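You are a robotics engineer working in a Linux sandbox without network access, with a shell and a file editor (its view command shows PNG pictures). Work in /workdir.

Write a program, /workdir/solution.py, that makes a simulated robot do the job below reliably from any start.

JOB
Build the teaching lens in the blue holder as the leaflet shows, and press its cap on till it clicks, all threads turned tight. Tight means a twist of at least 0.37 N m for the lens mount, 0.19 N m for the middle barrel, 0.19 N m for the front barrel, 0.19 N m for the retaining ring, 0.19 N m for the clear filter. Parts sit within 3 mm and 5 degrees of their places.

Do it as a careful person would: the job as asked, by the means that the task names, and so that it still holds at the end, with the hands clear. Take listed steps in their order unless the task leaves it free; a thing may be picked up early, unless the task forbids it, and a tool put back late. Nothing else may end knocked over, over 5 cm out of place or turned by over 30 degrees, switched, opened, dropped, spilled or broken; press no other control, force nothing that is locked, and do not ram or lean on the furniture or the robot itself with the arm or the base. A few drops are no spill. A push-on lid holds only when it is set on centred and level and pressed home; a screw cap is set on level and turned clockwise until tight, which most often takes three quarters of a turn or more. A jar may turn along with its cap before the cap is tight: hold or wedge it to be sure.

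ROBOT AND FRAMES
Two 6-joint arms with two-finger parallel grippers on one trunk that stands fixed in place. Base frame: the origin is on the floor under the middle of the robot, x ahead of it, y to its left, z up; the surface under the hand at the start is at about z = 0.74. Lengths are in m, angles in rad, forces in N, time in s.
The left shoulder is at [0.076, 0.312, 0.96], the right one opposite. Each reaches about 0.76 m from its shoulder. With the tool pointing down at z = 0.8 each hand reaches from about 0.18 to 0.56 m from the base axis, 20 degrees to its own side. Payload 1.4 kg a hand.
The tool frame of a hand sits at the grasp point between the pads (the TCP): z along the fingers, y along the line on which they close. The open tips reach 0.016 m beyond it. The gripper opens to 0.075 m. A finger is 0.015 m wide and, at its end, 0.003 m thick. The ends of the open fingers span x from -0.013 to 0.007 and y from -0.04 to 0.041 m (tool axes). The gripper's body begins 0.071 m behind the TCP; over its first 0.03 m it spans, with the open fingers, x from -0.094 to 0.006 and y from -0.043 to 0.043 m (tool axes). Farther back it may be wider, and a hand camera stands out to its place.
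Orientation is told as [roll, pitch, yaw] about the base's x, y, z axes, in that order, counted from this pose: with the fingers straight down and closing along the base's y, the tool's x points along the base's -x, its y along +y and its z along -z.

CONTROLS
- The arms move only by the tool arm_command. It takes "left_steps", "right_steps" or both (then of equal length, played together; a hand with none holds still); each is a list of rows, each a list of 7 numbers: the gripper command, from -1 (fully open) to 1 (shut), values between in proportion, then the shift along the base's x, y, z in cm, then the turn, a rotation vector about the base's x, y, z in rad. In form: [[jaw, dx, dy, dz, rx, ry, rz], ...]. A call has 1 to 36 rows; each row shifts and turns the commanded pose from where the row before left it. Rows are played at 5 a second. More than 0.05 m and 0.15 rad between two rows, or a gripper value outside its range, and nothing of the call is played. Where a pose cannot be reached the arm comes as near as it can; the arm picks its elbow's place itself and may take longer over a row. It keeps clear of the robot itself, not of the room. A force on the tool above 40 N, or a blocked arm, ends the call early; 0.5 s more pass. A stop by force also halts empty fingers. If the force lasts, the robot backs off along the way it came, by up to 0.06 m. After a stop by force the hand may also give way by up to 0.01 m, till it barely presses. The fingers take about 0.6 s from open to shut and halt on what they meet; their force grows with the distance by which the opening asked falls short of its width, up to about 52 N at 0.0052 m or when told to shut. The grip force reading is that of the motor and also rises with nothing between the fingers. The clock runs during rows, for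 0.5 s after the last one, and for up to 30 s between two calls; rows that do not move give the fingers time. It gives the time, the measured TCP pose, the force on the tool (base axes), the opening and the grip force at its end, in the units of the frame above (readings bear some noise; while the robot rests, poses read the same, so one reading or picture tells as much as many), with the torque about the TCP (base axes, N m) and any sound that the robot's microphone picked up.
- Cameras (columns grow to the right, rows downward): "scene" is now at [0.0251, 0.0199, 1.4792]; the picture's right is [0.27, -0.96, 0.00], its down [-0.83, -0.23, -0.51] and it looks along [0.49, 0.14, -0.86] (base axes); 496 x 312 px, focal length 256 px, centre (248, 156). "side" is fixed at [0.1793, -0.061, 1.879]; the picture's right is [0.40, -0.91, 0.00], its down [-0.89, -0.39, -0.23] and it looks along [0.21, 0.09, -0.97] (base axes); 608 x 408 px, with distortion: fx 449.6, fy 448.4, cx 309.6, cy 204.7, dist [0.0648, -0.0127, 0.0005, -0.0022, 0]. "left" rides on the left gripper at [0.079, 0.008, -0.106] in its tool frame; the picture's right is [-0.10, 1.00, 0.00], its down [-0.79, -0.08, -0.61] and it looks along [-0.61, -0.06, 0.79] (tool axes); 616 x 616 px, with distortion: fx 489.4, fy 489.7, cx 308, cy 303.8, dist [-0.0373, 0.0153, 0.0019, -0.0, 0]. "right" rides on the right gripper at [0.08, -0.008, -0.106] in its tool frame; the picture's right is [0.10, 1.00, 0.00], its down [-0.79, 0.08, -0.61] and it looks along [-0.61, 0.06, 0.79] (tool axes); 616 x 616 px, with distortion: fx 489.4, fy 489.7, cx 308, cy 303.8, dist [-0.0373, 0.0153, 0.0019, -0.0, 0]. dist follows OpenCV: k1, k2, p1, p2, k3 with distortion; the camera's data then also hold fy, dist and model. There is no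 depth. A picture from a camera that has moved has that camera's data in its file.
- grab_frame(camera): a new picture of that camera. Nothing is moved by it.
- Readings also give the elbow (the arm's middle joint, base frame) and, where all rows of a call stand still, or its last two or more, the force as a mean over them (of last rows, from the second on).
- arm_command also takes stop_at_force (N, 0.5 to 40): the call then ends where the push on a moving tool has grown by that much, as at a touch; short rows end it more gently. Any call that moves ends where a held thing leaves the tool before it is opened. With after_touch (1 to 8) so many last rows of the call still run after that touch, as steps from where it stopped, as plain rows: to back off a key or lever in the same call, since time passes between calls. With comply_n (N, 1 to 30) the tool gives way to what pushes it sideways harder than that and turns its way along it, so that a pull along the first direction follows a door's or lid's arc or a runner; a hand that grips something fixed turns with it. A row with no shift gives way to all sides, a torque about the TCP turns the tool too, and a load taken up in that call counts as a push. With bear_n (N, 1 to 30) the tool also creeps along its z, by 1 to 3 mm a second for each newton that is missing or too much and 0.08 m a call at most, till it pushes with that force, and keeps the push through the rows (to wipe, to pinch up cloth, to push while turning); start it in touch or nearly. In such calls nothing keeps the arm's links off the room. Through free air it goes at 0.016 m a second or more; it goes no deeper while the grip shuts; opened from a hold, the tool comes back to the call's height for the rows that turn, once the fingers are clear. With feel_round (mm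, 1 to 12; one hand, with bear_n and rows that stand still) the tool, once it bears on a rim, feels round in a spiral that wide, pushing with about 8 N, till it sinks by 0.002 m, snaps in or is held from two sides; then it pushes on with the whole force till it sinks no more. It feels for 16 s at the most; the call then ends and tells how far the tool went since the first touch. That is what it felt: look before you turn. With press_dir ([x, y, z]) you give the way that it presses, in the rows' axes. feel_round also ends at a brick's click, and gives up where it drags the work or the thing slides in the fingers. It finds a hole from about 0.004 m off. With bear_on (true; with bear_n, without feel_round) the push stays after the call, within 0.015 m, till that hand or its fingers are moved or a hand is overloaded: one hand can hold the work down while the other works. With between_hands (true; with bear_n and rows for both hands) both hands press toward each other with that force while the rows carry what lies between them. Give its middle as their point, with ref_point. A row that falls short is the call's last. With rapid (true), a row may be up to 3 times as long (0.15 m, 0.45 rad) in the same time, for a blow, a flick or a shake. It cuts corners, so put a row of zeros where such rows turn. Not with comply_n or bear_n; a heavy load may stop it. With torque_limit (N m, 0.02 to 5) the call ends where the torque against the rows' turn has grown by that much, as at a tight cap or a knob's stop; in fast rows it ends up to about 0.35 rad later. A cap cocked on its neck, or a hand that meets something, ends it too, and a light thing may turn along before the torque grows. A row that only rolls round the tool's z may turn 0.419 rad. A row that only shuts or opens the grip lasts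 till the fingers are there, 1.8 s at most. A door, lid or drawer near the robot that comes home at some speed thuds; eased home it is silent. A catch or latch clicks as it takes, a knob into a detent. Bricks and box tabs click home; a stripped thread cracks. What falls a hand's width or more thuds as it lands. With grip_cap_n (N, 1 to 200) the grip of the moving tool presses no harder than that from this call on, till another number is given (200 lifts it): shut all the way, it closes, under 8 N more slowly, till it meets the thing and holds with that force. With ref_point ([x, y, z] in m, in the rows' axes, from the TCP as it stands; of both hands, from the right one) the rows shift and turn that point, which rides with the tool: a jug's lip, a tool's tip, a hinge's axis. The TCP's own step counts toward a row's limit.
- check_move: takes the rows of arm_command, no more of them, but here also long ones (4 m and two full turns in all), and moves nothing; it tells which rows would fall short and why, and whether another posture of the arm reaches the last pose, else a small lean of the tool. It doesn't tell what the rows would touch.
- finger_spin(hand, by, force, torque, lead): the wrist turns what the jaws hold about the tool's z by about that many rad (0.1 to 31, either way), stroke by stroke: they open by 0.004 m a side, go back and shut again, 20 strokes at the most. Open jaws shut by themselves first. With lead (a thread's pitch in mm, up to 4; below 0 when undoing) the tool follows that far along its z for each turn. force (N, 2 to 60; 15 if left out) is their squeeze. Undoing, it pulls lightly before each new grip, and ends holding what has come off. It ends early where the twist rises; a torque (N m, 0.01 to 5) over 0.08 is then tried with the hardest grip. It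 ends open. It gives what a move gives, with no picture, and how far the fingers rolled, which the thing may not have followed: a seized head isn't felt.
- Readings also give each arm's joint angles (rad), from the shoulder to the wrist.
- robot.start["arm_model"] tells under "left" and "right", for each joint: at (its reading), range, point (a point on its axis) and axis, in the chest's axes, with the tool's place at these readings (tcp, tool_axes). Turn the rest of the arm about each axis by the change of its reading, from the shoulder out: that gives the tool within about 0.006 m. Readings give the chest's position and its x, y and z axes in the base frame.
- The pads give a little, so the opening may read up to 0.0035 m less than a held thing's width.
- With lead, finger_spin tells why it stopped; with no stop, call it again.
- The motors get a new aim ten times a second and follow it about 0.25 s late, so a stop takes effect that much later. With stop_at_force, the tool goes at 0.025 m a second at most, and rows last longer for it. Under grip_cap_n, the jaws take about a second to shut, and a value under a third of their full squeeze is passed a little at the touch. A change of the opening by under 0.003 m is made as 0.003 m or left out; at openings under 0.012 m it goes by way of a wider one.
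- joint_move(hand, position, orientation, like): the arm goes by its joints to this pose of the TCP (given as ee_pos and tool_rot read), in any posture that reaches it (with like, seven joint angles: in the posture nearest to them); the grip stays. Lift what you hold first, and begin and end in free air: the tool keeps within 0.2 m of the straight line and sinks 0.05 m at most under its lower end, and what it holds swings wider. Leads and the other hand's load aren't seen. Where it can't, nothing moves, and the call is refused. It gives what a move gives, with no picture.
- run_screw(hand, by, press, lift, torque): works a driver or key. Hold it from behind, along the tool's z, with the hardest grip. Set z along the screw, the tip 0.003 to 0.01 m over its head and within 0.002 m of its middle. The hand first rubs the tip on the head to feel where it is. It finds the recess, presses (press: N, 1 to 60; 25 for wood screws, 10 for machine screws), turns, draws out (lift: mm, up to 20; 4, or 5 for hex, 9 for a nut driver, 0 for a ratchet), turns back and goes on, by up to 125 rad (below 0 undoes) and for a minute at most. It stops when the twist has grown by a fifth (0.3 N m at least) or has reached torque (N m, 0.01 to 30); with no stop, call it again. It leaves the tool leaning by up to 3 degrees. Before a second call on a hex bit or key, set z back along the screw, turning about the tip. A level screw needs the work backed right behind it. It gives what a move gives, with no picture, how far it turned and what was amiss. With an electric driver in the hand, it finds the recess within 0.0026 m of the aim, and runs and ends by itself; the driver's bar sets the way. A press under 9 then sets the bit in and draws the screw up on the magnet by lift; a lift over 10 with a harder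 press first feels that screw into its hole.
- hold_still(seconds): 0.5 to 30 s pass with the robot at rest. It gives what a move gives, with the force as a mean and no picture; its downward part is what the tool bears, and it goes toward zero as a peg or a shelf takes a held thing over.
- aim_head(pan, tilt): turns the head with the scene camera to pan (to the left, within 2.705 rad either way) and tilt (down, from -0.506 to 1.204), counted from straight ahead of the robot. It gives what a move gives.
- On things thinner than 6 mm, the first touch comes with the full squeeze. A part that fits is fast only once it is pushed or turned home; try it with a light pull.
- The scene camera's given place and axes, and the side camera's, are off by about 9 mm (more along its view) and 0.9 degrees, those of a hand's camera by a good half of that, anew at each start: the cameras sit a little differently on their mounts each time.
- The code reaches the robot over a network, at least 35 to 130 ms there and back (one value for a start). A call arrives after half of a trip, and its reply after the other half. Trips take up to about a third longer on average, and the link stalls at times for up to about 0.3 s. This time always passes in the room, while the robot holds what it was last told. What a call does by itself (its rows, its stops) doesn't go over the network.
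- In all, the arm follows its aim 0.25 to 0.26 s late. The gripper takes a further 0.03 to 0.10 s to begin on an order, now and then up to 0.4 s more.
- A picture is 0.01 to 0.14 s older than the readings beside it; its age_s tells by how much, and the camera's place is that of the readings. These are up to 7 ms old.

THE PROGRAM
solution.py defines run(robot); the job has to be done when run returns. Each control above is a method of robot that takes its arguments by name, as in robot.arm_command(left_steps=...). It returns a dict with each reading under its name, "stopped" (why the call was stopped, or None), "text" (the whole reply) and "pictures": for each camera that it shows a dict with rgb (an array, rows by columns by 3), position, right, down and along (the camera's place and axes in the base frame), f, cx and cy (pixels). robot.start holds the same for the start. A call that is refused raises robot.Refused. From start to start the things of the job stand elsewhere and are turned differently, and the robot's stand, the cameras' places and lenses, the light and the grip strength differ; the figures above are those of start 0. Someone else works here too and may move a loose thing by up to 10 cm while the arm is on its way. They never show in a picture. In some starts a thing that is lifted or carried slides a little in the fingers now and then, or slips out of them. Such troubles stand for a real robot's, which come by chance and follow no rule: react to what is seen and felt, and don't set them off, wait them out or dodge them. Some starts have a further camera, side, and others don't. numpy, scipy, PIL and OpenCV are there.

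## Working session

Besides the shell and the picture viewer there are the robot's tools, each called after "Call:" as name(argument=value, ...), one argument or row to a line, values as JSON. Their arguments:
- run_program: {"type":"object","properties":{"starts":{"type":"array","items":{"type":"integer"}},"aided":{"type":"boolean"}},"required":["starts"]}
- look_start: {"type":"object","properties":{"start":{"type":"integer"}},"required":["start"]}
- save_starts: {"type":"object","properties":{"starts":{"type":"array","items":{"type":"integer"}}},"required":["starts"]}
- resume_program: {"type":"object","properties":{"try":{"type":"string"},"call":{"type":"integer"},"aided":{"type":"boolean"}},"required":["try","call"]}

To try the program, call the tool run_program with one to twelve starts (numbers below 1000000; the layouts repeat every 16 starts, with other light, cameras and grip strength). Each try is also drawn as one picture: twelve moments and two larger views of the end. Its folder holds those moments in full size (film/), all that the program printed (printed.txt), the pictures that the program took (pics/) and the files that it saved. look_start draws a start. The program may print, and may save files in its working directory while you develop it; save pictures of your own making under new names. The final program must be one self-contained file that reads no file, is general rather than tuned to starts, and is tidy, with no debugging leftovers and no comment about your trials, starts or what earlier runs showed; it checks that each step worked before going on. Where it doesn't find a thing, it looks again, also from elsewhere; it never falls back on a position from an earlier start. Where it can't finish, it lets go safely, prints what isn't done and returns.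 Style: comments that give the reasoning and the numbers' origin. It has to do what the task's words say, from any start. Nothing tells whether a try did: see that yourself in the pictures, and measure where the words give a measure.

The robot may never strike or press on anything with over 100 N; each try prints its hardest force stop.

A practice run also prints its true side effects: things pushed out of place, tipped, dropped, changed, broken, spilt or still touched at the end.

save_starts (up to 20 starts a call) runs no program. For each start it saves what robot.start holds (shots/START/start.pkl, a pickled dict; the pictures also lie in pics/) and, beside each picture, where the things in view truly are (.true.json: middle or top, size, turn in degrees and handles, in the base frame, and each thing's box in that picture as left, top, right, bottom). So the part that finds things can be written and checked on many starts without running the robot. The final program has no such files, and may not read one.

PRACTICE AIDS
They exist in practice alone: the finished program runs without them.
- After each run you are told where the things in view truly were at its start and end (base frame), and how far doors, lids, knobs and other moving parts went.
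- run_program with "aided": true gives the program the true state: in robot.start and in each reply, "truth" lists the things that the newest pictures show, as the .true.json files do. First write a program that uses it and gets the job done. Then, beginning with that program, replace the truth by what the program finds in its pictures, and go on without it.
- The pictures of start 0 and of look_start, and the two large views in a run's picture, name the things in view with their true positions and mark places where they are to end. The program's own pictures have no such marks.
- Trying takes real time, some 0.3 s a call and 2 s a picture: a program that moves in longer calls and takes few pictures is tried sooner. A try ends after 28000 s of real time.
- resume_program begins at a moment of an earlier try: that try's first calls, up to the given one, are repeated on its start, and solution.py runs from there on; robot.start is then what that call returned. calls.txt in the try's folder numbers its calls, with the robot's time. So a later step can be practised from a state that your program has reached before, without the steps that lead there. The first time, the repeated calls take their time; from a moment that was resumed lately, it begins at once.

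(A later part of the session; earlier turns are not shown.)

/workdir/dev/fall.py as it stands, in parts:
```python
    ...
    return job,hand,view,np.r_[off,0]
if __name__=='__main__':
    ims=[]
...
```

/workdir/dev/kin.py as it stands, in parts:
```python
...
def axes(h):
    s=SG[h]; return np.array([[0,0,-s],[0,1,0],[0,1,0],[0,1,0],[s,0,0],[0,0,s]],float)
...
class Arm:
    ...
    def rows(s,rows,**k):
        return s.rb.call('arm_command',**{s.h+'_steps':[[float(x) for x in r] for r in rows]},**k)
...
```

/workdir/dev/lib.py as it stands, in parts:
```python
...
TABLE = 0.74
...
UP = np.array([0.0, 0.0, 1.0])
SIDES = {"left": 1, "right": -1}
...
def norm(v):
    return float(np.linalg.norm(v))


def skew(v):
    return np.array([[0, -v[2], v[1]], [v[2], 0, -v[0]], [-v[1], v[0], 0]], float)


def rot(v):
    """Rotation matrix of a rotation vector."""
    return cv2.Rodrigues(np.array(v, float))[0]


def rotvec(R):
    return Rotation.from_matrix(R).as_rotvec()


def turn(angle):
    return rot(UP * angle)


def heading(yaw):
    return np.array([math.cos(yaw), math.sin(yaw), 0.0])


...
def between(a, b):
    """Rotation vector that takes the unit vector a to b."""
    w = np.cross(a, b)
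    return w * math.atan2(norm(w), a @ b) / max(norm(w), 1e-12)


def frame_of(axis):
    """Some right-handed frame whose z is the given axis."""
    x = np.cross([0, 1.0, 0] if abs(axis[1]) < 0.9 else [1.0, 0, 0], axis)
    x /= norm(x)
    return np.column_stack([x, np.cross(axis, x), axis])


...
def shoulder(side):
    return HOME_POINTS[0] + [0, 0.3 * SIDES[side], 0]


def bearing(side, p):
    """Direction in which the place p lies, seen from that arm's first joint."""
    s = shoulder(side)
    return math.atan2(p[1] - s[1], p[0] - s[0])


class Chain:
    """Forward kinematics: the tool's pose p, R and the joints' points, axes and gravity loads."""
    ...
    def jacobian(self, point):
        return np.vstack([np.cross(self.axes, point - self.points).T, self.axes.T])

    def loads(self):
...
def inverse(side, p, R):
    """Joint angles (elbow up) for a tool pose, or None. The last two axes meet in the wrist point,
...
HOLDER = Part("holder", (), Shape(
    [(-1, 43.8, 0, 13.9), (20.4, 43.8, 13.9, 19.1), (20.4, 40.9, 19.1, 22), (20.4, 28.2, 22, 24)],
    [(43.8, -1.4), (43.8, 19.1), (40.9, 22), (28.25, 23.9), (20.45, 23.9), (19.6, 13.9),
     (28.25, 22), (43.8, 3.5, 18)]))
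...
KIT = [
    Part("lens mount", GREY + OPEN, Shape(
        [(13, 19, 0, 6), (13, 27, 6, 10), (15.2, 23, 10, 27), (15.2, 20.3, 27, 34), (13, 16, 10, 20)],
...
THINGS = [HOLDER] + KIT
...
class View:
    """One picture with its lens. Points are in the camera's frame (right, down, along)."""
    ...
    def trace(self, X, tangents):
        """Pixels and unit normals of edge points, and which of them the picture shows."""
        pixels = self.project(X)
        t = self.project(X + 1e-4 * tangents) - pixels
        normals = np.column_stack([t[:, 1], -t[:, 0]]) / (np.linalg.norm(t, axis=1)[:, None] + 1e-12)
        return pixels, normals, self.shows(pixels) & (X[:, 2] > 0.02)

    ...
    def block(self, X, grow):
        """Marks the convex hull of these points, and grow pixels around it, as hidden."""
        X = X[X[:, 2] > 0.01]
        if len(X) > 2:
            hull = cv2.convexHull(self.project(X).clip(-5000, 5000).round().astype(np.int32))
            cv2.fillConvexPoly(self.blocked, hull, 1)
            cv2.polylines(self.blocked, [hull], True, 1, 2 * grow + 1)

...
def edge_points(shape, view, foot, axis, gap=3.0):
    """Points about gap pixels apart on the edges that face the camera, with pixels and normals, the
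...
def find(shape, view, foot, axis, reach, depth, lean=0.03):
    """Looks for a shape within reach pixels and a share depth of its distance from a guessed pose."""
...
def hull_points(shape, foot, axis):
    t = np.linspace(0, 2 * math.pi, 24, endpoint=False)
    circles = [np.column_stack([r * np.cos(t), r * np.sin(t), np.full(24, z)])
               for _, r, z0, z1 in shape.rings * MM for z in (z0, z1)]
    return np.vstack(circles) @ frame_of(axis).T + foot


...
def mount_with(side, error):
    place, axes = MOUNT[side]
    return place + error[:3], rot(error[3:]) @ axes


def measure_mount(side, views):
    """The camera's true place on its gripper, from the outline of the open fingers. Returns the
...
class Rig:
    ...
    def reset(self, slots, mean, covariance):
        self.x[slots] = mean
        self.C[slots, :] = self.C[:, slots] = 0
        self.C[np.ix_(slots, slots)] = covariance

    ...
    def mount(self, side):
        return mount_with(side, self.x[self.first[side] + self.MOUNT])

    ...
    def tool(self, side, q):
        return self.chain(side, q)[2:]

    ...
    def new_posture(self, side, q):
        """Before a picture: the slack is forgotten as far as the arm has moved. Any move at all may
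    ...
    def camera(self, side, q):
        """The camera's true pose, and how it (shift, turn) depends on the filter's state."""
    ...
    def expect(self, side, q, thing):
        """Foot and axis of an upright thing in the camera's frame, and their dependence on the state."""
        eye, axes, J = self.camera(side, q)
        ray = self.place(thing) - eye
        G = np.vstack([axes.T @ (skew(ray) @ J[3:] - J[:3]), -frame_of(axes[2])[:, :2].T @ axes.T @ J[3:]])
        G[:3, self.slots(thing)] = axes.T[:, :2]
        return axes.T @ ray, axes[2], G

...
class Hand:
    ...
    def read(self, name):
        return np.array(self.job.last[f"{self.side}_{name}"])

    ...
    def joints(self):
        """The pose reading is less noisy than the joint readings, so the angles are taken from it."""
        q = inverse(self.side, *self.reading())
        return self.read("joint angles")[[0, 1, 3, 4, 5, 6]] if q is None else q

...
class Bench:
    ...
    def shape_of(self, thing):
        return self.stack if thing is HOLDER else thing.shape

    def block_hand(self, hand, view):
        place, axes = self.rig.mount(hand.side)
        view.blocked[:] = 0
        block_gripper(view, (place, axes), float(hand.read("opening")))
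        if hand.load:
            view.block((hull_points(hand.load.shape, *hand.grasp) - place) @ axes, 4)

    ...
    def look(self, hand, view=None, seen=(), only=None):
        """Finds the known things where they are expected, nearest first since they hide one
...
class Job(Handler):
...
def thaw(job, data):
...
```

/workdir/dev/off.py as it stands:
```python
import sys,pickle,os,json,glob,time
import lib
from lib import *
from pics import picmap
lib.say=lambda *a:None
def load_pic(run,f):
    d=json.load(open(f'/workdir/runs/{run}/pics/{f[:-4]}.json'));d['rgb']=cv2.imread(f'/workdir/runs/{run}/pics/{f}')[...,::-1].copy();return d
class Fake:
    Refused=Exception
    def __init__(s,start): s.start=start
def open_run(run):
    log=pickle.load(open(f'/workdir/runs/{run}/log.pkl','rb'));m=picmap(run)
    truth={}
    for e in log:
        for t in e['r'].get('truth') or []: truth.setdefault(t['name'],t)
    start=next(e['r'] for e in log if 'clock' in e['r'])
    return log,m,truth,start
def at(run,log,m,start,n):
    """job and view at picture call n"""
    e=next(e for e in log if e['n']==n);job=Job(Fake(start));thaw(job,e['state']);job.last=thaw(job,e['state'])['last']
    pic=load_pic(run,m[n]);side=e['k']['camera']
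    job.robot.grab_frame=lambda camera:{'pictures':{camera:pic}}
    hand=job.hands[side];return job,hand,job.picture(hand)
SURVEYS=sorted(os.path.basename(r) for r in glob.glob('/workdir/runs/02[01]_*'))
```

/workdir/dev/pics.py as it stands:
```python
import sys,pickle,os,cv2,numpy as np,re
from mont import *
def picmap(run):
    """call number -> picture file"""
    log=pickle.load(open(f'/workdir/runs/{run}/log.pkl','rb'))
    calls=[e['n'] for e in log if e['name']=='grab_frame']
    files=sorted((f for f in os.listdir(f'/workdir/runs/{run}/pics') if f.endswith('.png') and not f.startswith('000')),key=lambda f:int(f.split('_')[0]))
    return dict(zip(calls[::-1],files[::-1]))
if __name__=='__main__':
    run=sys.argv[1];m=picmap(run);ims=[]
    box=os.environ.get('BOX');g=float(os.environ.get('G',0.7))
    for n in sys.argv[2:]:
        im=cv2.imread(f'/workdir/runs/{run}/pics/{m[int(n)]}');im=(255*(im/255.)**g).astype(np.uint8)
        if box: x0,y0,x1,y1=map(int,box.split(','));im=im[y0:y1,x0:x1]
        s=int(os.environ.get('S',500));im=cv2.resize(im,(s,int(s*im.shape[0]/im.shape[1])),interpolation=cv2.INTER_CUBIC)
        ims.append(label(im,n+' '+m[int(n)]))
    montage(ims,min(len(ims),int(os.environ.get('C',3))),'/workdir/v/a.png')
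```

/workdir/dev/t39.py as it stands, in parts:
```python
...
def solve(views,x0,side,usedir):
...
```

View /workdir/v/a.png

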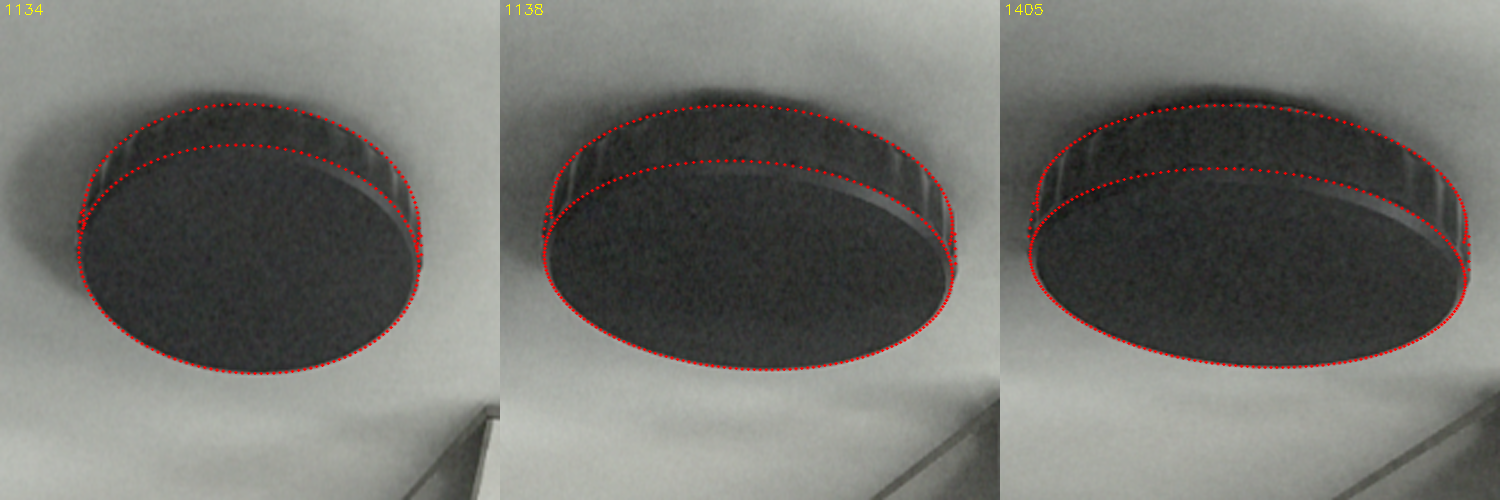

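```bash
cd /workdir/dev; cat > t75.py <<'EOF'
from off import *
for d in sorted(glob.glob('/workdir/runs/043_*/log.pkl')):
    log=pickle.load(open(d,'rb'));st=[e for e in log if 'state' in e]
    job=Job(Fake(next(e['r'] for e in log if 'clock' in e['r'])));thaw(job,st[len(st)*2//3]['state']);x=job.rig.x
    # sinks: calls whose end lies over 15 mm from the command
    bad=[]
    for e in log:
        if e['name']=='arm_command' and not e['r']['stopped']:
            side='left' if 'left_steps' in e['k'] else 'right';p,R=e['cmd0'];qs=[]
            for row in e['k'][side+'_steps']:
                p=p+np.array(row[1:4])/100;R=rot(row[4:])@R;q=inverse(side,p,R);qs.append(9 if q is None else q[2])
            miss=np.array(e['r'][side+'_ee_pos'])-p
            if norm(miss)>0.018 and len(qs)<36 and miss[2]<0: bad.append((e['n'],side[0],round(miss[2]*1e3),round(min(qs),2)))
    print(d.split('/')[3][9:],'L',x[0:6].round(2),'R',x[28:34].round(2),(x[46:50]*1e3).round(1),len(bad),bad[:4])
EOF
python3 t75.py | sed 's/np.float64//g'; grep -n "start155" -r ../runs/036_start155/printed.txt | head -2; python3 - <<'EOF'
import pickle
log=pickle.load(open('/workdir/runs/043_start155/log.pkl','rb'))
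for e in log:
    if 1135<=e['n']<=1146 and 'clock' in e['r']:
        r=e['r'];print(e['n'],e['name'],r['clock'],r['right_ee_pos'],r['right_joint angles'],r['right_elbow'],r['right_force'])
EOF
```

```text
121 L [ 0.01 -0.02  0.   -0.05 -0.02  0.06] R [-0.02 -0.01  0.01  0.04  0.01 -0.  ] [ 1.1 -0.3  8.3  3.8] 0 []
122 L [-0.   -0.    0.01 -0.02 -0.02 -0.01] R [ 0.    0.    0.01  0.01  0.02 -0.05] [0.8 0.3 9.8 4.3] 0 []
125 L [ 0.01  0.   -0.   -0.02  0.01  0.  ] R [-0.02 -0.01  0.02 -0.03 -0.01 -0.02] [ 1.9 -0.2  9.6  6. ] 0 []
130 L [-0.03 -0.    0.01  0.05 -0.02  0.04] R [ 0.01 -0.01 -0.01 -0.01 -0.03 -0.  ] [ 1.4  0.4 11.6  6. ] 0 []
136 L [ 0.01 -0.01  0.01  0.02  0.01 -0.04] R [-0.02  0.01 -0.01  0.08 -0.02  0.01] [ 1.1 -1.7 13.4  4.8] 0 []
141 L [-0.   -0.01  0.   -0.02  0.    0.02] R [-0.    0.03 -0.   -0.05 -0.01 -0.01] [ 0.2  0.7 16.9  3.3] 0 []
143 L [ 0.01 -0.01  0.01 -0.02  0.02 -0.01] R [-0.01  0.   -0.    0.07  0.01  0.05] [ 1.   0.6 12.6  5.9] 0 []
146 L [-0.01 -0.01  0.01  0.05 -0.02  0.04] R [-0.01 -0.01 -0.01 -0.   -0.04 -0.01] [ 1.3  0.1 10.7  6.1] 0 []
147 L [-0.    0.   -0.    0.01  0.    0.11] R [ 0.02 -0.   -0.02  0.09  0.03 -0.  ] [ 1.6 -0.6 11.8  5. ] 0 []
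148 L [-0.02 -0.02  0.02  0.01 -0.03 -0.03] R [-0.    0.01 -0.02 -0.06 -0.03  0.08] [ 1.  -0.6  9.9  5.1] 0 []
153 L [-0.   -0.01 -0.   -0.05 -0.02  0.07] R [ 0.   -0.    0.    0.05  0.02  0.  ] [1.  0.9 9.  7.1] 1 [(1070, 'l', -12, (0.7))]
155 L [ 0.    0.   -0.    0.05 -0.01 -0.01] R [-0.01 -0.02 -0.01  0.13  0.03 -0.02] [ 2.8 -1.7 18.   2.3] 22 [(1140, 'r', -26, (0.72)), (1160, 'r', -19, (0.71)), (1170, 'r', -24, (0.71)), (1180, 'r', -26, (0.71))]
1135 arm_command 1750.1 [0.6718, -0.1512, 0.8453] [0.229, 1.199, 0.0, 0.586, 0.702, 1.538, 0.016] [0.3189, -0.2399, 1.056] [-5.3, -2.4, -0.2]
1136 arm_command 1752.0 [0.6693, -0.1514, 0.7872] [0.229, 1.257, 0.0, 0.691, 0.562, 1.538, 0.016] [0.3239, -0.2379, 1.0411] [-0.5, 0.5, 0.3]
1137 hold_still 1753.1 [0.6693, -0.1514, 0.7872] [0.229, 1.257, 0.0, 0.691, 0.562, 1.538, 0.016] [0.3239, -0.2379, 1.0411] [-1.4, -0.2, -0.2]
1139 arm_command 1755.1 [0.6639, -0.1525, 0.8375] [0.23, 1.21, 0.0, 0.579, 0.738, 1.538, 0.016] [0.32, -0.2391, 1.053] [-2.8, -0.6, -0.9]
1140 arm_command 1756.5 [0.6433, -0.1573, 0.8069] [0.23, 1.134, 0.0, 0.831, 0.609, 1.538, 0.016] [0.312, -0.2411, 1.0719] [6.3, 2.4, -1.2]
1141 hold_still 1757.6 [0.6509, -0.1555, 0.822] [0.23, 1.112, 0.0, 0.829, 0.59, 1.538, 0.016] [0.31, -0.241, 1.077] [4.7, 1.2, -0.6]
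1142 hold_still 1758.6 [0.6489, -0.1558, 0.8192] [0.23, 1.112, 0.0, 0.838, 0.59, 1.538, 0.016] [0.31, -0.241, 1.077] [5.2, 0.5, -0.7]
1143 hold_still 1759.7 [0.6489, -0.1558, 0.8192] [0.23, 1.112, 0.0, 0.838, 0.59, 1.538, 0.016] [0.31, -0.241, 1.077] [5.6, 1.0, -0.5]
1145 arm_command 1761.5 [0.6743, -0.15, 0.8556] [0.23, 1.196, 0.0, 0.559, 0.717, 1.538, 0.016] [0.3191, -0.239, 1.057] [-5.6, -1.8, -0.3]
1146 arm_command 1763.4 [0.6711, -0.1511, 0.7857] [0.229, 1.26, 0.0, 0.693, 0.55, 1.536, 0.012] [0.324, -0.238, 1.0409] [1.2, 0.2, 1.1]
```

```bash
cd /workdir/dev; export OMP_NUM_THREADS=1; cat > t76.py <<'EOF'
from off import *
run=sys.argv[1];side=sys.argv[2];log,m,truth,start=open_run(run);rows=[];tr={}
for e in log:
    for t in e['r'].get('truth') or []: tr[t['name']]=t
    if e['name']!='grab_frame' or e['k']['camera']!=side or e['n']<70 or 1160<e['n']<1385: continue
    job=Job(Fake(start));job.last=thaw(job,e['state'])['last'];hand=job.hands[side]
    if hand.load: continue
    view=View(load_pic(run,m[e['n']]));view.q=q=hand.joints();job.block_hand(hand,view);best=None
    for part in job.loose:
        foot,axis,G=job.rig.expect(side,q,part)
        if foot[2]<0.03 or norm(foot)>0.24 or edge_points(part.shape,view,foot,axis)[4]<0.9: continue
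        f=find(part.shape,view,foot,axis,20,0.1)
        if f and f.score>0.5 and (best is None or norm(f.foot)<norm(best[1].foot)): best=part,f
    if not best: continue
    part,f=best;eye,axes,_=job.rig.camera(side,q)
    # true camera: keep the model's pitch (vision's is noisy), place from the part
    P=np.r_[tr[part.name]['centre'][:2],TABLE];axes=rot(between(axes@f.axis,UP))@axes;eye_t=P-axes@f.foot
    place,ax=job.rig.mount(side);R=axes@ax.T;p=eye_t-R@place
    c=Chain(side,q);out=heading(bearing(side,p));w=lambda p,R:p+R@[-0.044,0,-0.1663]
    qt=inverse(side,p,R)
    d=p-c.p;pm=job.rig.tool(side,q)[0]
    print(e['n'],part.name[:8],'q',q[1:4].round(2),'true-read out %.1f z %.1f pitch %.3f'%(d@out*1e3,d[2]*1e3,rotvec(R@c.R.T)@np.cross(UP,out)),'true-model out %.1f z %.1f'%((p-pm)@out*1e3,(p-pm)[2]*1e3),'dq',None if qt is None else (qt-q)[1:4].round(3))
EOF
python3 t76.py 043_start155 right
```

```text
71 small le q [1.04 0.86 0.62] true-read out -8.0 z -19.8 pitch 0.124 true-model out 2.7 z 0.5 dq [ 0.174 -0.306  0.259]
467 flat len q [0.66 1.59 0.43] true-read out -1.6 z -12.0 pitch 0.110 true-model out 3.0 z 3.7 dq [ 0.098 -0.147  0.159]
471 flat len q [0.76 1.62 0.29] true-read out -1.7 z -11.4 pitch 0.108 true-model out 3.6 z 3.2 dq [ 0.091 -0.147  0.164]
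498 flat len q [0.44 1.94 0.3 ] true-read out -4.8 z -13.2 pitch 0.113 true-model out 2.4 z -0.6 dq [ 0.085 -0.101  0.13 ]
905 retainin q [0.96 1.03 0.68] true-read out -5.0 z -14.0 pitch 0.114 true-model out 4.2 z 0.9 dq [ 0.139 -0.235  0.21 ]
909 retainin q [1.03 1.1  0.55] true-read out -4.9 z -12.9 pitch 0.112 true-model out 3.2 z 1.6 dq [ 0.126 -0.221  0.207]
936 retainin q [0.65 1.58 0.45] true-read out -4.9 z -14.0 pitch 0.113 true-model out 3.1 z -0.7 dq [ 0.092 -0.125  0.147]
1134 front ca q [1.07 0.87 0.57] true-read out -6.5 z -16.7 pitch 0.123 true-model out 2.6 z 3.1 dq [ 0.183 -0.338  0.278]
1138 front ca q [1.26 0.69 0.56] true-read out -13.3 z -16.8 pitch 0.127 true-model out -3.4 z 2.9 dq None
1144 front ca q [1.11 0.83 0.59] true-read out -8.5 z -17.2 pitch 0.126 true-model out 1.3 z 1.2 dq [ 0.196 -0.364  0.294]
1148 front ca q [1.26 0.69 0.55] true-read out -12.9 z -17.5 pitch 0.124 true-model out -1.7 z 3.2 dq None
1153 front ca q [1.1  0.85 0.58] true-read out -7.8 z -17.3 pitch 0.124 true-model out 2.7 z 1.9 dq [ 0.185 -0.341  0.28 ]
1158 front ca q [1.26 0.69 0.55] true-read out -12.7 z -17.3 pitch 0.125 true-model out -1.8 z 2.9 dq None
1385 front ca q [1.27 0.65 0.57] true-read out -14.9 z -17.8 pitch 0.128 true-model out 2.4 z 2.8 dq None
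1391 front ca q [1.15 0.77 0.62] true-read out -10.1 z -18.1 pitch 0.131 true-model out 6.8 z 0.6 dq None
1395 front ca q [1.26 0.67 0.57] true-read out -13.5 z -17.9 pitch 0.127 true-model out 4.6 z 3.0 dq None
1401 front ca q [1.   1.09 0.37] true-read out -4.1 z -19.7 pitch 0.127 true-model out 11.6 z 1.0 dq [ 0.142 -0.251  0.235]
1405 front ca q [1.15 0.95 0.32] true-read out -5.1 z -19.3 pitch 0.129 true-model out 9.3 z 2.4 dq [ 0.17  -0.322  0.281]
1433 front ca q [0.48 1.95 0.02] true-read out -3.6 z -18.4 pitch 0.123 true-model out 3.1 z 0.1 dq [ 0.084 -0.112  0.152]
```

```bash
cd /workdir/dev; export OMP_NUM_THREADS=1 OPENBLAS_NUM_THREADS=1; ls *.pkl | sed 's/[0-9]\+/N/g' | sort | uniq -c; cat > fits.py <<'EOF'
# caches, for every hand picture of a run, the fits of the things in view (with their true places)
from off import *
def work(run):
    f='fits/%s.pkl'%run
    if os.path.exists(f): return
    log,m,truth,start=open_run(run);rows=[];tr={};mounts={}
    for e in log:
        for t in e['r'].get('truth') or []: tr[t['name']]=t
        if e['name']!='grab_frame' or e['k']['camera']=='scene': continue
        side=e['k']['camera'];job=Job(Fake(start));job.last=thaw(job,e['state'])['last'];hand=job.hands[side]
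        view=View(load_pic(run,m[e['n']]));view.q=q=hand.joints();rig=job.rig
        if side not in mounts:
            mounts[side]=measure_mount(side,[view]);rig.reset(rig.first[side]+rig.MOUNT,*mounts[side])
        rig.new_posture(side,q)
        seen=job.look(hand,view);job.block_hand(hand,view);eye=rig.camera(side,q)[0];out=[]
        for thing in sorted([HOLDER,*job.loose],key=lambda t:norm(rig.place(t)-eye)):
            shape=job.shape_of(thing);foot,axis,G=rig.expect(side,q,thing)
            if foot[2]<0.03 or norm(foot)>0.45: continue
            fit=seen.get(thing)
            if fit is not None or (norm(foot)<0.25 and edge_points(shape,view,foot,axis)[4]>0.8):
                g=find(shape,view,*((fit.foot,fit.axis) if fit else (foot,axis)),8 if fit else 20,0.06)
                if g is not None and g.score>(fit.score+0.03 if fit else 0.55): fit=g
            if fit is not None:
                foot,axis=fit.foot,fit.axis;X=edge_points(shape,view,foot,axis)[0]
                t=tr.get('lens mount' if thing is HOLDER and job.built else thing.name)
                if len(X): out.append(dict(i=THINGS.index(thing),foot=foot,axis=axis,info=fit.information,score=fit.score,h=float(np.mean((X-foot)@axis)),true=None if t is None else t['centre'][:2],est=rig.place(thing)))
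            view.block(hull_points(shape,foot,axis),3)
        rows.append(dict(n=e['n'],side=side,q=q,fits=out,load=hand.load and hand.load.name,cam=rig.camera(side,q)[:2],built=len(job.built),force=hand.read('force')))
    pickle.dump((mounts,rows,tr['lens mount']['centre'][:2]),open(f,'wb'))
if __name__=='__main__':
    from multiprocessing import Pool
    os.makedirs('fits',exist_ok=True)
    Pool(2).map(work,sorted(os.path.basename(r) for p in sys.argv[1:] for r in glob.glob('/workdir/runs/'+p)),1)
EOF
time python3 fits.py '043_*' '033_*'; ls fits | wc -l
```

```text
      1 MN.pkl
      1 ba.pkl
     16 layN.pkl
      4 obs_N_startN.pkl
     16 rig_N_startN.pkl
      6 tN.pkl
24
real	5m56.870s
user	11m23.186s
sys	0m2.021s
```

```bash
cd /workdir/dev; export OMP_NUM_THREADS=1 OPENBLAS_NUM_THREADS=1; cat > poses.py <<'EOF'
# true tool pose per picture, from the fits and the true places
from off import *
def noise_of(f):
    F,middle=frame_of(f['axis'])[:,:2],f['foot']+f['axis']*f['h']
    floor=np.diag([0.00015**2]*3+[0.0045**2]*2);floor[:3,:3]+=np.outer(middle,middle)*0.003**2
    lever=np.eye(5);lever[:3,3:]=skew(f['axis']*f['h'])@F
    return np.linalg.inv(0.3*f['info']+np.diag([1e2]*3+[1]*2))+lever@floor@lever.T
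def true_poses(run):
    mounts,rows,H=pickle.load(open('fits/%s.pkl'%run,'rb'));out=[]
    for r in rows:
        eye,axes=r['cam'];fits=[dict(f,true=H) if f['i']==0 else f for f in r['fits'] if (f['true'] or f['i']==0) and f['score']>0.45]
        fits=[f for f in fits if norm(np.array(f['true'])-f['est'][:2])<0.035]
        if not fits: continue
        for it in range(5):
            A=np.diag([1/0.05**2]*3+[1/0.1**2]*3);b=np.zeros(6);chi=0
            for f in fits:
                ray=np.r_[f['true'],TABLE]-eye;F=frame_of(f['axis'])[:,:2]
                G=np.vstack([np.hstack([-axes.T,axes.T@skew(ray)]),np.hstack([np.zeros((2,3)),-F.T@axes.T])])
                miss=np.r_[f['foot']-axes.T@ray,F.T@np.cross(axes[2],f['axis'])]
                N=noise_of(f);N[:3,:3]+=axes.T[:,:2]@axes[:2]*0.0004**2;W=np.linalg.inv(N);c=miss@W@miss
                if it>1: W=W/(1+c/20)
                A+=G.T@W@G;b+=G.T@W@miss;chi+=c
            d=np.linalg.solve(A,b);eye=eye+d[:3];axes=rot(d[3:])@axes
        place,ax=mount_with(r['side'],mounts[r['side']][0]);R=axes@ax.T;p=eye-R@place
        T=np.block([[np.eye(3),-skew(p-eye)],[np.zeros((3,3)),np.eye(3)]]);C=T@np.linalg.inv(A)@T.T
        c=Chain(r['side'],r['q']);out.append(dict(r,p=p,R=R,C=C,chi=chi/len(fits),nf=len(fits),dp=p-c.p,dw=rotvec(R@c.R.T),chain=c))
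    return out
if __name__=='__main__':
    run,side=sys.argv[1:3];last=None
    for o in true_poses(run):
        sd=np.sqrt(np.diag(o['C']))
        if o['side']!=side or sd[5]>0.008 or o['chi']>15 or (last is not None and norm(o['q']-last)<0.3): continue
        last=o['q'];az=turn(-SIDES[side]*o['q'][0]);R=o['chain'].R
        f=lambda v,k=1e3:' '.join('%5.1f'%x for x in v*k)
        print('%4d q %s | arm dp %s dw %s | tool dp %s dw %s'%(o['n'],' '.join('%5.2f'%x for x in o['q']),f(az.T@o['dp']),f(az.T@o['dw'],57.3),f(R.T@o['dp']),f(R.T@o['dw'],57.3)))
EOF
python3 poses.py 043_start155 right; python3 poses.py 043_start147 left | head -40
```

```text
  59 q  0.77  0.90  0.75  1.06  1.57  0.00 | arm dp -10.4 -19.1 -14.6 dw  -2.1   6.5   0.5 | tool dp  15.4 -19.2   9.0 dw   1.7   6.5  -1.3
  62 q  0.65  0.99  0.80  0.85  1.23 -0.62 | arm dp  -7.6 -14.1 -18.9 dw  -2.3   6.1   0.3 | tool dp  23.1  -5.1   7.3 dw  -2.1   6.1   0.7
  65 q  0.92  0.96  0.85  0.83  1.87  0.71 | arm dp -11.5 -21.5 -17.9 dw  -2.0   7.0   0.5 | tool dp   2.7 -25.6  15.9 dw   5.2   3.7  -3.5
  71 q  0.77  1.04  0.86  0.62  1.49 -0.06 | arm dp  -8.7 -17.6 -20.1 dw  -2.2   6.6   0.3 | tool dp  19.9 -17.2   9.9 dw   1.2   6.8  -1.0
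  75 q  0.20  0.91  0.60  1.27  1.54  0.01 | arm dp -11.1  -2.2 -15.8 dw  -1.9   6.2   0.8 | tool dp  15.9  -2.8  10.9 dw   1.6   6.3  -1.2
 100 q  0.15  0.97  0.78  0.92  1.33 -0.53 | arm dp  -6.9  -3.8 -14.1 dw  -2.4   6.2   0.2 | tool dp  13.8   1.1   8.4 dw  -1.4   6.5   0.3
 467 q  0.20  0.66  1.59  0.43  1.55  0.02 | arm dp  -1.9  -4.1 -11.8 dw  -2.2   6.4   0.4 | tool dp   6.9  -4.5   9.6 dw   1.9   6.4  -1.2
 498 q  0.70  0.44  1.94  0.30  1.55  0.04 | arm dp  -5.4 -18.2 -13.3 dw  -2.2   6.4   0.3 | tool dp  10.1 -18.8   9.1 dw   2.1   6.3  -1.2
 905 q  0.42  0.96  1.03  0.68  1.54  0.02 | arm dp  -5.1 -10.6 -14.0 dw  -2.4   6.5   0.1 | tool dp  10.6 -11.2   9.8 dw   2.3   6.5  -1.0
 936 q  0.71  0.65  1.58  0.45  1.54  0.03 | arm dp  -5.4 -17.3 -14.1 dw  -2.2   6.5   0.5 | tool dp  10.5 -17.9   9.8 dw   2.0   6.5  -1.3
1433 q  0.71  0.48  1.95  0.02  1.54  0.01 | arm dp  -4.2 -17.2 -18.6 dw  -2.4   6.7   0.0 | tool dp  14.9 -17.7  11.1 dw   1.9   6.7  -1.4
  25 q  0.24  0.68  1.02  1.44  1.56 -0.09 | arm dp  -2.7   0.3   0.5 dw   0.6  -0.4   6.1 | tool dp   2.7   0.1  -0.5 dw  -0.6  -0.4  -6.1
  28 q  0.37  0.44  1.44  1.47  1.56 -0.12 | arm dp  -1.4   1.1   0.0 dw   1.9  -0.4   5.9 | tool dp   1.5   1.0   0.3 dw  -0.7  -0.4  -6.1
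  34 q -0.24  0.67  1.03  1.44  1.57 -0.12 | arm dp  -2.7   0.2   0.3 dw  -0.2  -0.7   6.2 | tool dp   2.8  -0.1  -0.3 dw   0.1  -0.8  -6.2
  37 q -0.18  0.73  0.99  1.12  1.56 -0.12 | arm dp  -2.3   0.9  -0.5 dw  -2.0  -0.2   6.1 | tool dp   2.5   0.6  -0.2 dw   0.1  -0.3  -6.4
  49 q  0.83  0.48  1.32  1.33  1.55 -0.11 | arm dp  -5.7  -0.9   0.6 dw   1.2   0.4   5.7 | tool dp   5.6  -1.5  -0.6 dw  -1.2   0.4  -5.7
  52 q  0.61  0.84  0.73  1.46  1.55 -0.11 | arm dp  -4.2  -2.1  -0.9 dw   0.4   0.2   6.1 | tool dp   4.0  -2.6   0.5 dw  -1.1   0.2  -6.0
  95 q  0.09  0.35  1.78  0.93  1.61  0.40 | arm dp   1.5   0.6   0.5 dw  -0.2  -0.3   6.0 | tool dp  -1.7  -0.1  -0.3 dw  -0.3  -0.2  -6.0
 125 q  0.56  0.94  1.08  0.79  1.80  0.50 | arm dp  -1.4   0.3  -2.1 dw  -0.9  -1.3   5.5 | tool dp   1.8   0.9   1.6 dw  -0.8  -0.5  -5.6
 187 q  0.53  0.88  1.19  0.63  1.62  0.04 | arm dp  -3.1  -0.6  -2.5 dw  -1.5  -0.2   5.4 | tool dp   3.9  -0.5   0.9 dw  -0.9   0.0  -5.5
 193 q  0.59  0.60  1.74  0.38  1.57 -0.08 | arm dp  -4.6   1.1  -2.1 dw  -1.3   0.2   5.4 | tool dp   5.1   0.7   0.1 dw  -1.0   0.2  -5.5
 209 q  0.52  0.88  1.14  0.71  1.57 -0.09 | arm dp  -3.7   0.2  -2.5 dw  -1.5   0.0   5.4 | tool dp   4.4  -0.2   0.8 dw  -0.8   0.1  -5.6
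 233 q  0.11  0.28  2.22  0.23  1.58 -0.08 | arm dp  -1.1  -0.4  -0.8 dw  -2.2  -0.3   5.4 | tool dp   1.3  -0.5   0.3 dw  -0.2  -0.2  -5.9
 248 q  0.52  0.86  1.18  0.67  1.56 -0.09 | arm dp  -3.6   0.9  -2.3 dw  -1.5   0.0   5.5 | tool dp   4.2   0.5   0.6 dw  -0.9   0.1  -5.6
 286 q  0.85  0.84  1.30  0.58  1.56 -0.08 | arm dp  -5.7   1.1  -4.1 dw  -1.0   0.5   5.6 | tool dp   7.0   0.5   1.4 dw  -1.4   0.5  -5.5
 302 q  0.55  0.92  1.04  0.85  1.81  0.50 | arm dp  -1.2  -0.2  -2.7 dw  -0.9  -1.6   5.4 | tool dp   2.1   0.4   2.1 dw  -0.7  -0.7  -5.6
 391 q  0.30  0.70  1.53  0.49  1.57 -0.08 | arm dp  -2.0  -1.4  -1.3 dw  -1.5  -0.4   5.8 | tool dp   2.2  -1.6   0.3 dw  -1.0  -0.3  -5.9
 405 q  0.52  0.84  1.09  0.79  1.56 -0.09 | arm dp  -3.8   0.5  -2.1 dw  -1.6   0.4   5.7 | tool dp   4.4   0.2   0.3 dw  -0.8   0.4  -5.9
 462 q  0.89  0.66  1.60  0.46  1.56 -0.07 | arm dp  -6.4   2.2  -3.8 dw  -1.2   0.5   5.7 | tool dp   7.6   1.6   0.8 dw  -1.2   0.5  -5.6
 477 q  0.52  0.86  1.07  0.81  1.57 -0.08 | arm dp  -3.9   0.0  -2.0 dw  -1.6   0.4   5.6 | tool dp   4.3  -0.3   0.3 dw  -0.7   0.5  -5.8
 497 q  0.37  0.26  2.27  0.21  1.57 -0.08 | arm dp  -1.7   0.2  -1.5 dw  -1.4  -0.3   5.4 | tool dp   2.2   0.1   0.7 dw  -0.8  -0.3  -5.5
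 514 q  0.52  0.84  1.04  0.84  1.56 -0.09 | arm dp  -3.6   0.6  -1.5 dw  -1.8   0.5   5.7 | tool dp   3.9   0.2  -0.1 dw  -0.7   0.5  -5.9
 582 q  1.08  0.66  1.60  0.45  1.49 -0.22 | arm dp  -7.9   2.6  -6.2 dw  -1.2   1.1   5.7 | tool dp  10.1   0.5   2.1 dw  -1.1   0.9  -5.7
 597 q  0.55  0.91  0.85  1.05  1.81  0.50 | arm dp  -0.7  -0.8  -2.0 dw  -1.0  -1.0   5.4 | tool dp   1.7  -0.3   1.4 dw  -0.8  -0.2  -5.5
 706 q  0.52  0.84  0.97  0.92  1.56 -0.09 | arm dp  -4.0  -0.1  -2.5 dw  -1.5   0.1   5.5 | tool dp   4.7  -0.6   0.7 dw  -0.8   0.1  -5.6
 869 q  0.77  0.66  1.63  0.42  1.55 -0.10 | arm dp  -4.6   2.4  -3.6 dw  -1.6   0.2   5.4 | tool dp   5.9   1.9   1.3 dw  -0.8   0.2  -5.6
 965 q  0.52  0.85  0.83  1.03  1.64  0.10 | arm dp  -2.6  -1.5  -2.4 dw  -1.6  -0.3   5.5 | tool dp   3.5  -1.3   1.0 dw  -0.7   0.0  -5.6
1008 q  0.76  0.65  1.62  0.43  1.55 -0.08 | arm dp  -5.3   3.0  -3.0 dw  -1.9   0.3   4.9 | tool dp   6.3   2.5   0.5 dw  -0.3   0.2  -5.3
```

```bash
cd /workdir/dev; export OMP_NUM_THREADS=1 OPENBLAS_NUM_THREADS=1; cat > t77.py <<'EOF'
from poses import *
from scipy.optimize import least_squares
if not os.path.exists('poses.pkl'):
    D={}
    for f in sorted(glob.glob('fits/*.pkl')):
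        run=os.path.basename(f)[:-4];P=true_poses(run)
        for side in SIDES:
            keep=[]
            for o in P:
                if o['side']==side and o['chi']<15 and not o['load'] and all(norm(o['q']-k['q'])>0.12 for k in keep):
                    o['loads']=o['chain'].loads();o['J']=o['chain'].jacobian(o['chain'].p)
                    o['L']=np.linalg.cholesky(np.linalg.inv(o['C']+np.diag([0.0005]*3+[0.002]*3)**2)).T
                    keep.append({k:v for k,v in o.items() if k not in('fits','chain')})
            D[run,side]=keep
    pickle.dump(D,open('poses.pkl','wb'))
D=pickle.load(open('poses.pkl','rb'))
SP=np.r_[[0.045]*6,0.015,0.008,0.008,[0.012]*3,0.0015,0.0015,0.005,0.005,[0.0005]*3,[0.003]*3];MU=np.r_[np.zeros(12),0.0014,0,0.007,0.006,np.zeros(6)]
def model(kind,side,o,x):
    q=o['q']+x[:6]+np.r_[0,x[12:16]*o['loads'][1:5],0];t=x[6:9];lean=rot(x[9:12]);origin=shoulder(side)
    if kind[0]=='J':
        J=o['J'] if kind[2]=='r' else (lambda c:c.jacobian(c.p))(Chain(side,q));lam=kind[1]
        q=q+J.T@np.linalg.solve(J@J.T+lam**2*np.eye(6),np.r_[t,0,0,0]);t=0*t
    c=Chain(side,q);p,R=origin+lean@(c.p-origin)+t,lean@c.R
    return p+R@x[16:19],R@rot(x[19:22])
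def resid(kind,side,O,x):
    out=[]
    for o in O:
        p,R=model(kind,side,o,x);out.append(np.r_[o['p']-p,rotvec(o['R']@R.T)])
    return np.array(out)
def solve(a):
    kind,key=a;O=D[key];side=key[1]
    f=lambda u:np.r_[np.concatenate([o['L']@r for o,r in zip(O,resid(kind,side,O,MU+u*SP))]),u]
    s=least_squares(f,np.zeros(len(SP)),loss='soft_l1',f_scale=2.5,max_nfev=8,x_scale=1.0)
    return 2*s.cost,MU+s.x*SP,len(O)
if __name__=='__main__':
    from multiprocessing import Pool
    keys=eval(sys.argv[2]) if len(sys.argv)>2 else [('043_start155','right'),('043_start147','right'),('043_start136','right'),('043_start143','right'),('043_start148','right'),('043_start130','left'),('043_start153','left'),('043_start143','left')]
    for kind in eval(sys.argv[1]):
        r=Pool(2).map(solve,[(kind,k) for k in keys]);print(kind,[round(c) for c,_,_ in r],round(sum(c for c,_,_ in r)),flush=True)
    print([n*6 for _,_,n in r])
    for k,(c,x,n) in zip(keys,r): print(k,x[:6].round(3),(x[6:16]*1e3).round(1))
EOF
time python3 t77.py "[('C',),('J',0.0,'r'),('J',0.01,'r'),('J',0.02,'r'),('J',0.01,'z')]"
```

```text
('C',) [546, 88, 85, 86, 217, 160, 225, 134] 1541
('J', 0.0, 'r') [344, 71, 56, 71, 187, 138, 195, 134] 1197
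('J', 0.01, 'r') [328, 70, 55, 70, 180, 138, 184, 135] 1161
('J', 0.02, 'r') [297, 69, 55, 69, 214, 140, 216, 137] 1199
('J', 0.01, 'z') [385, 71, 55, 67, 186, 142, 185, 135] 1224
[150, 138, 96, 180, 114, 312, 300, 300]
('043_start155', 'right') [ 0.009  0.002  0.014  0.093  0.031 -0.011] [29.9  5.   2.8 -3.9 -5.1  0.8  1.   0.   7.6  6. ]
('043_start147', 'right') [ 0.008  0.004 -0.013  0.076  0.025 -0.006] [ 13.8   1.   -6.8   0.7 -14.4   0.6   0.9   0.1   8.7   6.5]
('043_start136', 'right') [-0.004  0.013  0.007  0.058 -0.027  0.012] [ 15.7  -3.7  -3.6  -3.  -21.   -0.4   0.6  -0.2   7.2   5.8]
('043_start143', 'right') [ 0.005  0.004 -0.001  0.062  0.01   0.041] [ 15.3  -1.8  -4.6  -1.8 -16.8   0.3   0.8   1.3  12.    6.3]
('043_start148', 'right') [-0.014 -0.013 -0.02  -0.047 -0.029  0.073] [-16.8  -1.4  -2.3   2.1   1.9  -0.9   1.3  -0.1   6.8   6.1]
('043_start130', 'left') [-0.005  0.009  0.009  0.045 -0.019  0.04 ] [ 14.2   2.3  -2.   -2.8 -21.3   0.4   0.6   1.2   7.3   6.8]
('043_start153', 'left') [-0.004 -0.012  0.004 -0.056 -0.016  0.063] [-13.    3.7  -1.6  -1.5 -11.9   0.2   1.5   0.    8.1   6. ]
('043_start143', 'left') [ 0.002  0.     0.003 -0.023  0.015 -0.01 ] [ -5.2  -2.2  -1.5  -0.2 -16.6  -0.1   1.    0.4   8.4   6.7]
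real	0m27.132s
user	0m42.569s
sys	0m0.195s
```

```bash
cd /workdir/dev; export OMP_NUM_THREADS=1 OPENBLAS_NUM_THREADS=1; cat > t78.py <<'EOF'
from t77 import *
key=(sys.argv[1],sys.argv[2]);kinds=eval(sys.argv[3]);O=D[key];R=[]
for kind in kinds:
    c,x,n=solve((kind,key));print(kind,round(c),x[:6].round(3),(x[6:]*1e3).round(1));R.append(resid(kind,key[1],O,x))
f=lambda v,k=1e3:' '.join('%5.1f'%x for x in v*k)
for i in np.argsort([o['q'][2] for o in O])[:int(sys.argv[4])]:
    o=O[i];az=turn(-SIDES[key[1]]*o['q'][0])
    print('%4d q %s sd %.1f'%(o['n'],' '.join('%5.2f'%x for x in o['q']),1e3*math.sqrt(np.trace(o['C'][:3,:3]))),*['| %s w %s (%3.0f)'%(f(az.T@r[i][:3]),f(az.T@r[i][3:],57.3),np.sum((o['L']@r[i])**2)) for r in R])
EOF
python3 t78.py 043_start155 right "[('C',),('J',0.015,'r')]" 25;python3 t78.py 043_start148 right "[('C',),('J',0.01,'r')]" 12
```

```text
('C',) 546 [ 0.005  0.007 -0.002  0.109  0.032 -0.014] [24.9  4.1  2.3 -2.5 -5.9  0.4  1.4  0.1  8.2  6.  -0.   0.  -0.  -0.   0.4 -0.1]
('J', 0.015, 'r') 313 [ 0.008  0.002  0.016  0.092  0.033 -0.013] [30.   4.8  3.1 -3.5 -5.7  0.6  1.   0.1  7.7  6.  -0.  -0.   0.   0.1  0.5 -0.1]
  75 q  0.20  0.91  0.60  1.27  1.54  0.01 sd 3.2 |  -9.0   2.0  -7.7 w   0.3  -1.1   0.2 (133) |   2.6   0.7   1.1 w   0.4  -0.5   0.1 ( 48)
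1138 q  0.23  1.26  0.69  0.56  1.54  0.02 sd 1.7 |  -8.9  -0.2   2.0 w  -0.1  -0.3  -0.2 (100) |   0.9  -1.7   1.3 w  -0.0   0.3  -0.2 ( 14)
 103 q  0.32  1.00  0.74  0.94  1.77  0.56 sd 8.2 |  -6.3  -0.2   1.0 w   0.5  -0.3  -0.2 ( 36) |  -0.4  -1.2   4.1 w   0.5   0.3  -0.3 (  9)
  59 q  0.77  0.90  0.75  1.06  1.57  0.00 sd 1.2 |  -3.3  -1.5  -2.8 w   0.3  -1.1   0.0 ( 37) |  -0.6  -0.6   0.1 w   0.1  -0.6  -0.1 ( 12)
1238 q  0.23  1.15  0.78  0.62  1.54  0.01 sd 3.0 |  -5.8   0.9  -0.2 w  -0.0  -0.3  -0.4 ( 50) |  -0.4  -0.6  -0.2 w   0.0   0.3  -0.5 (  3)
 100 q  0.15  0.97  0.78  0.92  1.33 -0.53 sd 1.7 |  -4.5  -1.0  -0.9 w  -0.2  -1.1  -0.1 ( 27) |  -0.0  -2.9   1.8 w  -0.1  -0.5  -0.2 ( 28)
  62 q  0.65  0.99  0.80  0.85  1.23 -0.62 sd 0.8 |  -2.7   1.0  -2.0 w   0.1  -1.3   0.2 ( 74) |   0.7   1.3  -0.4 w  -0.0  -0.7   0.1 ( 29)
  65 q  0.92  0.96  0.85  0.83  1.87  0.71 sd 1.5 |  -1.2  -1.1  -1.8 w   0.3  -1.0   0.3 ( 27) |  -1.0   0.4  -1.1 w   0.1  -0.4   0.2 (  7)
  71 q  0.77  1.04  0.86  0.62  1.49 -0.06 sd 0.8 |  -1.1   0.2  -0.5 w   0.1  -1.1   0.2 ( 39) |   0.4   1.0  -0.5 w  -0.0  -0.6   0.2 ( 14)
  68 q  0.89  0.97  0.87  0.76  1.82  0.59 sd 0.8 |  -0.9   1.0  -1.2 w   0.2  -0.9   0.4 ( 46) |  -0.7   2.3  -0.8 w   0.0  -0.4   0.3 ( 28)
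1134 q  0.23  1.07  0.87  0.57  1.54  0.02 sd 3.0 |  -3.1  -0.9   1.3 w   0.1  -0.5  -0.2 ( 12) |  -0.5  -2.4   1.3 w   0.1   0.1  -0.3 ( 14)
1405 q  0.23  1.15  0.95  0.32  1.53 -0.00 sd 1.1 |  -2.0  -0.2   1.9 w  -0.0  -0.3  -1.5 ( 14) |  -0.9  -1.7   0.3 w  -0.0   0.3  -1.6 (  9)
 905 q  0.42  0.96  1.03  0.68  1.54  0.02 sd 1.0 |  -0.2  -0.6  -1.0 w  -0.2  -1.0  -0.2 ( 14) |  -0.5  -1.0  -0.7 w  -0.2  -0.5  -0.3 (  9)
1401 q  0.23  1.00  1.09  0.37  1.53 -0.00 sd 3.2 |  -1.4   1.2  -0.3 w   0.0  -0.4  -1.5 (  4) |  -2.0  -0.3  -1.2 w   0.1   0.2  -1.6 ( 18)
 909 q  0.42  1.03  1.10  0.55  1.54  0.02 sd 0.8 |   0.8   0.5  -0.1 w   0.1  -1.1  -0.3 ( 12) |   0.0   0.1  -0.6 w   0.1  -0.5  -0.3 (  3)
  88 q -0.27  0.59  1.11  1.32  1.55  0.00 sd 26.9 |  -0.0  -1.0  -6.7 w   0.8  -0.5  -0.3 (  3) |  -2.4  -4.4  -3.9 w   1.1   0.1  -0.4 (  2)
  82 q  0.42  0.39  1.47  1.38  1.55  0.02 sd 13.2 |   2.0  -1.1  -7.3 w   0.6  -0.9   0.0 ( 14) |  -1.2  -0.7  -4.0 w   0.6  -0.5  -0.1 (  3)
 540 q  0.78  0.66  1.53  0.59  1.75  0.72 sd 15.1 |   5.6  -0.1  -5.5 w   0.8  -0.8  -0.4 ( 19) |   3.4   1.2  -5.0 w   0.6  -0.4  -0.5 ( 16)
 936 q  0.71  0.65  1.58  0.45  1.54  0.03 sd 0.9 |   2.1   0.0  -3.4 w   0.1  -1.0   0.2 ( 40) |  -0.1   1.1  -3.0 w  -0.1  -0.5   0.1 ( 23)
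 467 q  0.20  0.66  1.59  0.43  1.55  0.02 sd 1.0 |   1.7   0.7  -1.8 w   0.1  -0.9   0.1 ( 23) |  -1.2  -0.5  -1.4 w   0.1  -0.4  -0.0 (  9)
 544 q  0.78  0.75  1.60  0.44  1.75  0.72 sd 16.5 |  -6.1   1.1   1.6 w   0.5  -0.5  -0.5 ( 13) |  -8.1   2.5   1.5 w   0.3  -0.1  -0.6 ( 14)
 471 q  0.20  0.76  1.62  0.29  1.55  0.01 sd 0.9 |   2.2   1.8  -1.0 w   0.0  -0.9   0.2 ( 33) |  -0.6   0.6  -1.5 w   0.1  -0.4   0.1 ( 10)
 498 q  0.70  0.44  1.94  0.30  1.55  0.04 sd 0.9 |   1.7  -0.6  -4.3 w   0.1  -0.9   0.0 ( 36) |  -0.4   0.6  -3.5 w  -0.1  -0.5  -0.1 ( 23)
1433 q  0.71  0.48  1.95  0.02  1.54  0.01 sd 1.0 |   1.4   0.1  -2.3 w  -0.1  -0.8   0.2 ( 13) |  -0.6   1.2  -2.3 w  -0.4  -0.3   0.1 ( 17)
 555 q  0.41  0.63  2.01  0.29  0.66 -1.42 sd 21.6 |   1.9   2.9  -6.4 w   0.9  -1.5  -0.3 ( 12) |   0.3   2.8  -7.0 w   0.8  -1.2  -0.5 (  9)
('C',) 217 [-0.013 -0.013 -0.021 -0.045 -0.028  0.073] [-17.4  -1.8  -2.2   2.1   1.9  -0.9   1.3  -0.1   6.9   6.1   0.    0.   -0.   -0.1  -0.2   0.3]
('J', 0.01, 'r') 180 [-0.014 -0.013 -0.02  -0.047 -0.028  0.073] [-17.1  -1.7  -2.2   2.1   1.9  -1.    1.3  -0.1   6.8   6.1   0.    0.   -0.   -0.1  -0.2   0.3]
  63 q  0.64  1.10  0.57  1.07  1.25 -0.67 sd 1.2 |  -4.0   0.7  -2.7 w  -0.2  -0.6  -0.1 ( 47) |  -0.3   1.0  -1.6 w  -0.2  -0.5  -0.1 ( 11)
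  59 q  0.76  0.88  0.78  1.06  1.57 -0.00 sd 5.7 |  -5.5  11.8  -0.1 w  -2.4  -0.8  -0.8 ( 22) |  -5.1  12.0   0.2 w  -2.4  -0.7  -0.8 ( 22)
  66 q  0.93  1.00  0.85  0.88  2.00  0.59 sd 1.3 |  -1.0   1.4  -2.0 w  -0.2  -0.5  -0.1 ( 16) |  -1.1   1.7  -2.1 w  -0.2  -0.4  -0.1 ( 16)
  72 q  0.74  1.07  0.88  0.66  1.53 -0.18 sd 0.8 |  -2.0   0.8  -1.2 w  -0.2  -0.7   0.2 ( 21) |  -1.8   1.0  -1.4 w  -0.2  -0.5   0.2 ( 20)
  69 q  0.89  1.01  0.89  0.79  1.94  0.45 sd 1.0 |  -0.9   1.9  -1.8 w  -0.2  -0.6   0.0 ( 22) |  -1.0   2.1  -1.9 w  -0.2  -0.5   0.1 ( 23)
 309 q  0.39  0.89  0.92  1.32  1.65  0.41 sd 12.8 |  -2.7   0.2  -1.3 w  -0.1  -0.7   0.4 (  1) |  -2.3   0.3  -0.8 w  -0.1  -0.6   0.4 (  1)
 312 q  0.39  0.89  0.93  1.31  1.60 -0.08 sd 3.0 |  -5.6  -2.5  -2.7 w   0.4  -2.5   0.1 ( 13) |  -5.2  -2.4  -2.2 w   0.4  -2.4   0.1 ( 11)
 318 q  0.28  0.82  0.93  1.47  1.60 -0.08 sd 13.6 |  -1.2  -0.2  -0.0 w   0.0  -0.6   0.4 (  2) |  -0.9  -0.2   0.6 w   0.0  -0.5   0.4 (  3)
 306 q  0.39  0.87  0.94  1.32  1.55 -0.57 sd 13.0 |  -1.6  -2.1  -1.0 w   0.4  -0.3   0.5 (  3) |  -1.3  -2.1  -0.6 w   0.4  -0.2   0.5 (  2)
 184 q  0.17  1.12  0.95  0.72  1.60 -0.07 sd 1.2 |  -1.0   0.2   1.3 w   0.2  -0.2   0.7 (  4) |  -0.5   0.2   1.2 w   0.2  -0.1   0.7 (  3)
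 180 q  0.18  1.03  0.95  0.81  1.60 -0.06 sd 2.1 |  -0.8  -1.5   0.6 w   0.0  -0.4   0.7 (  5) |  -0.3  -1.5   0.6 w   0.1  -0.3   0.7 (  5)
  78 q  0.28  0.55  1.25  1.32  1.59 -0.08 sd 22.3 |  -3.9  -3.5   1.8 w   0.6  -0.9   0.3 (  8) |  -4.4  -3.6   2.3 w   0.6  -0.8   0.3 (  5)
```

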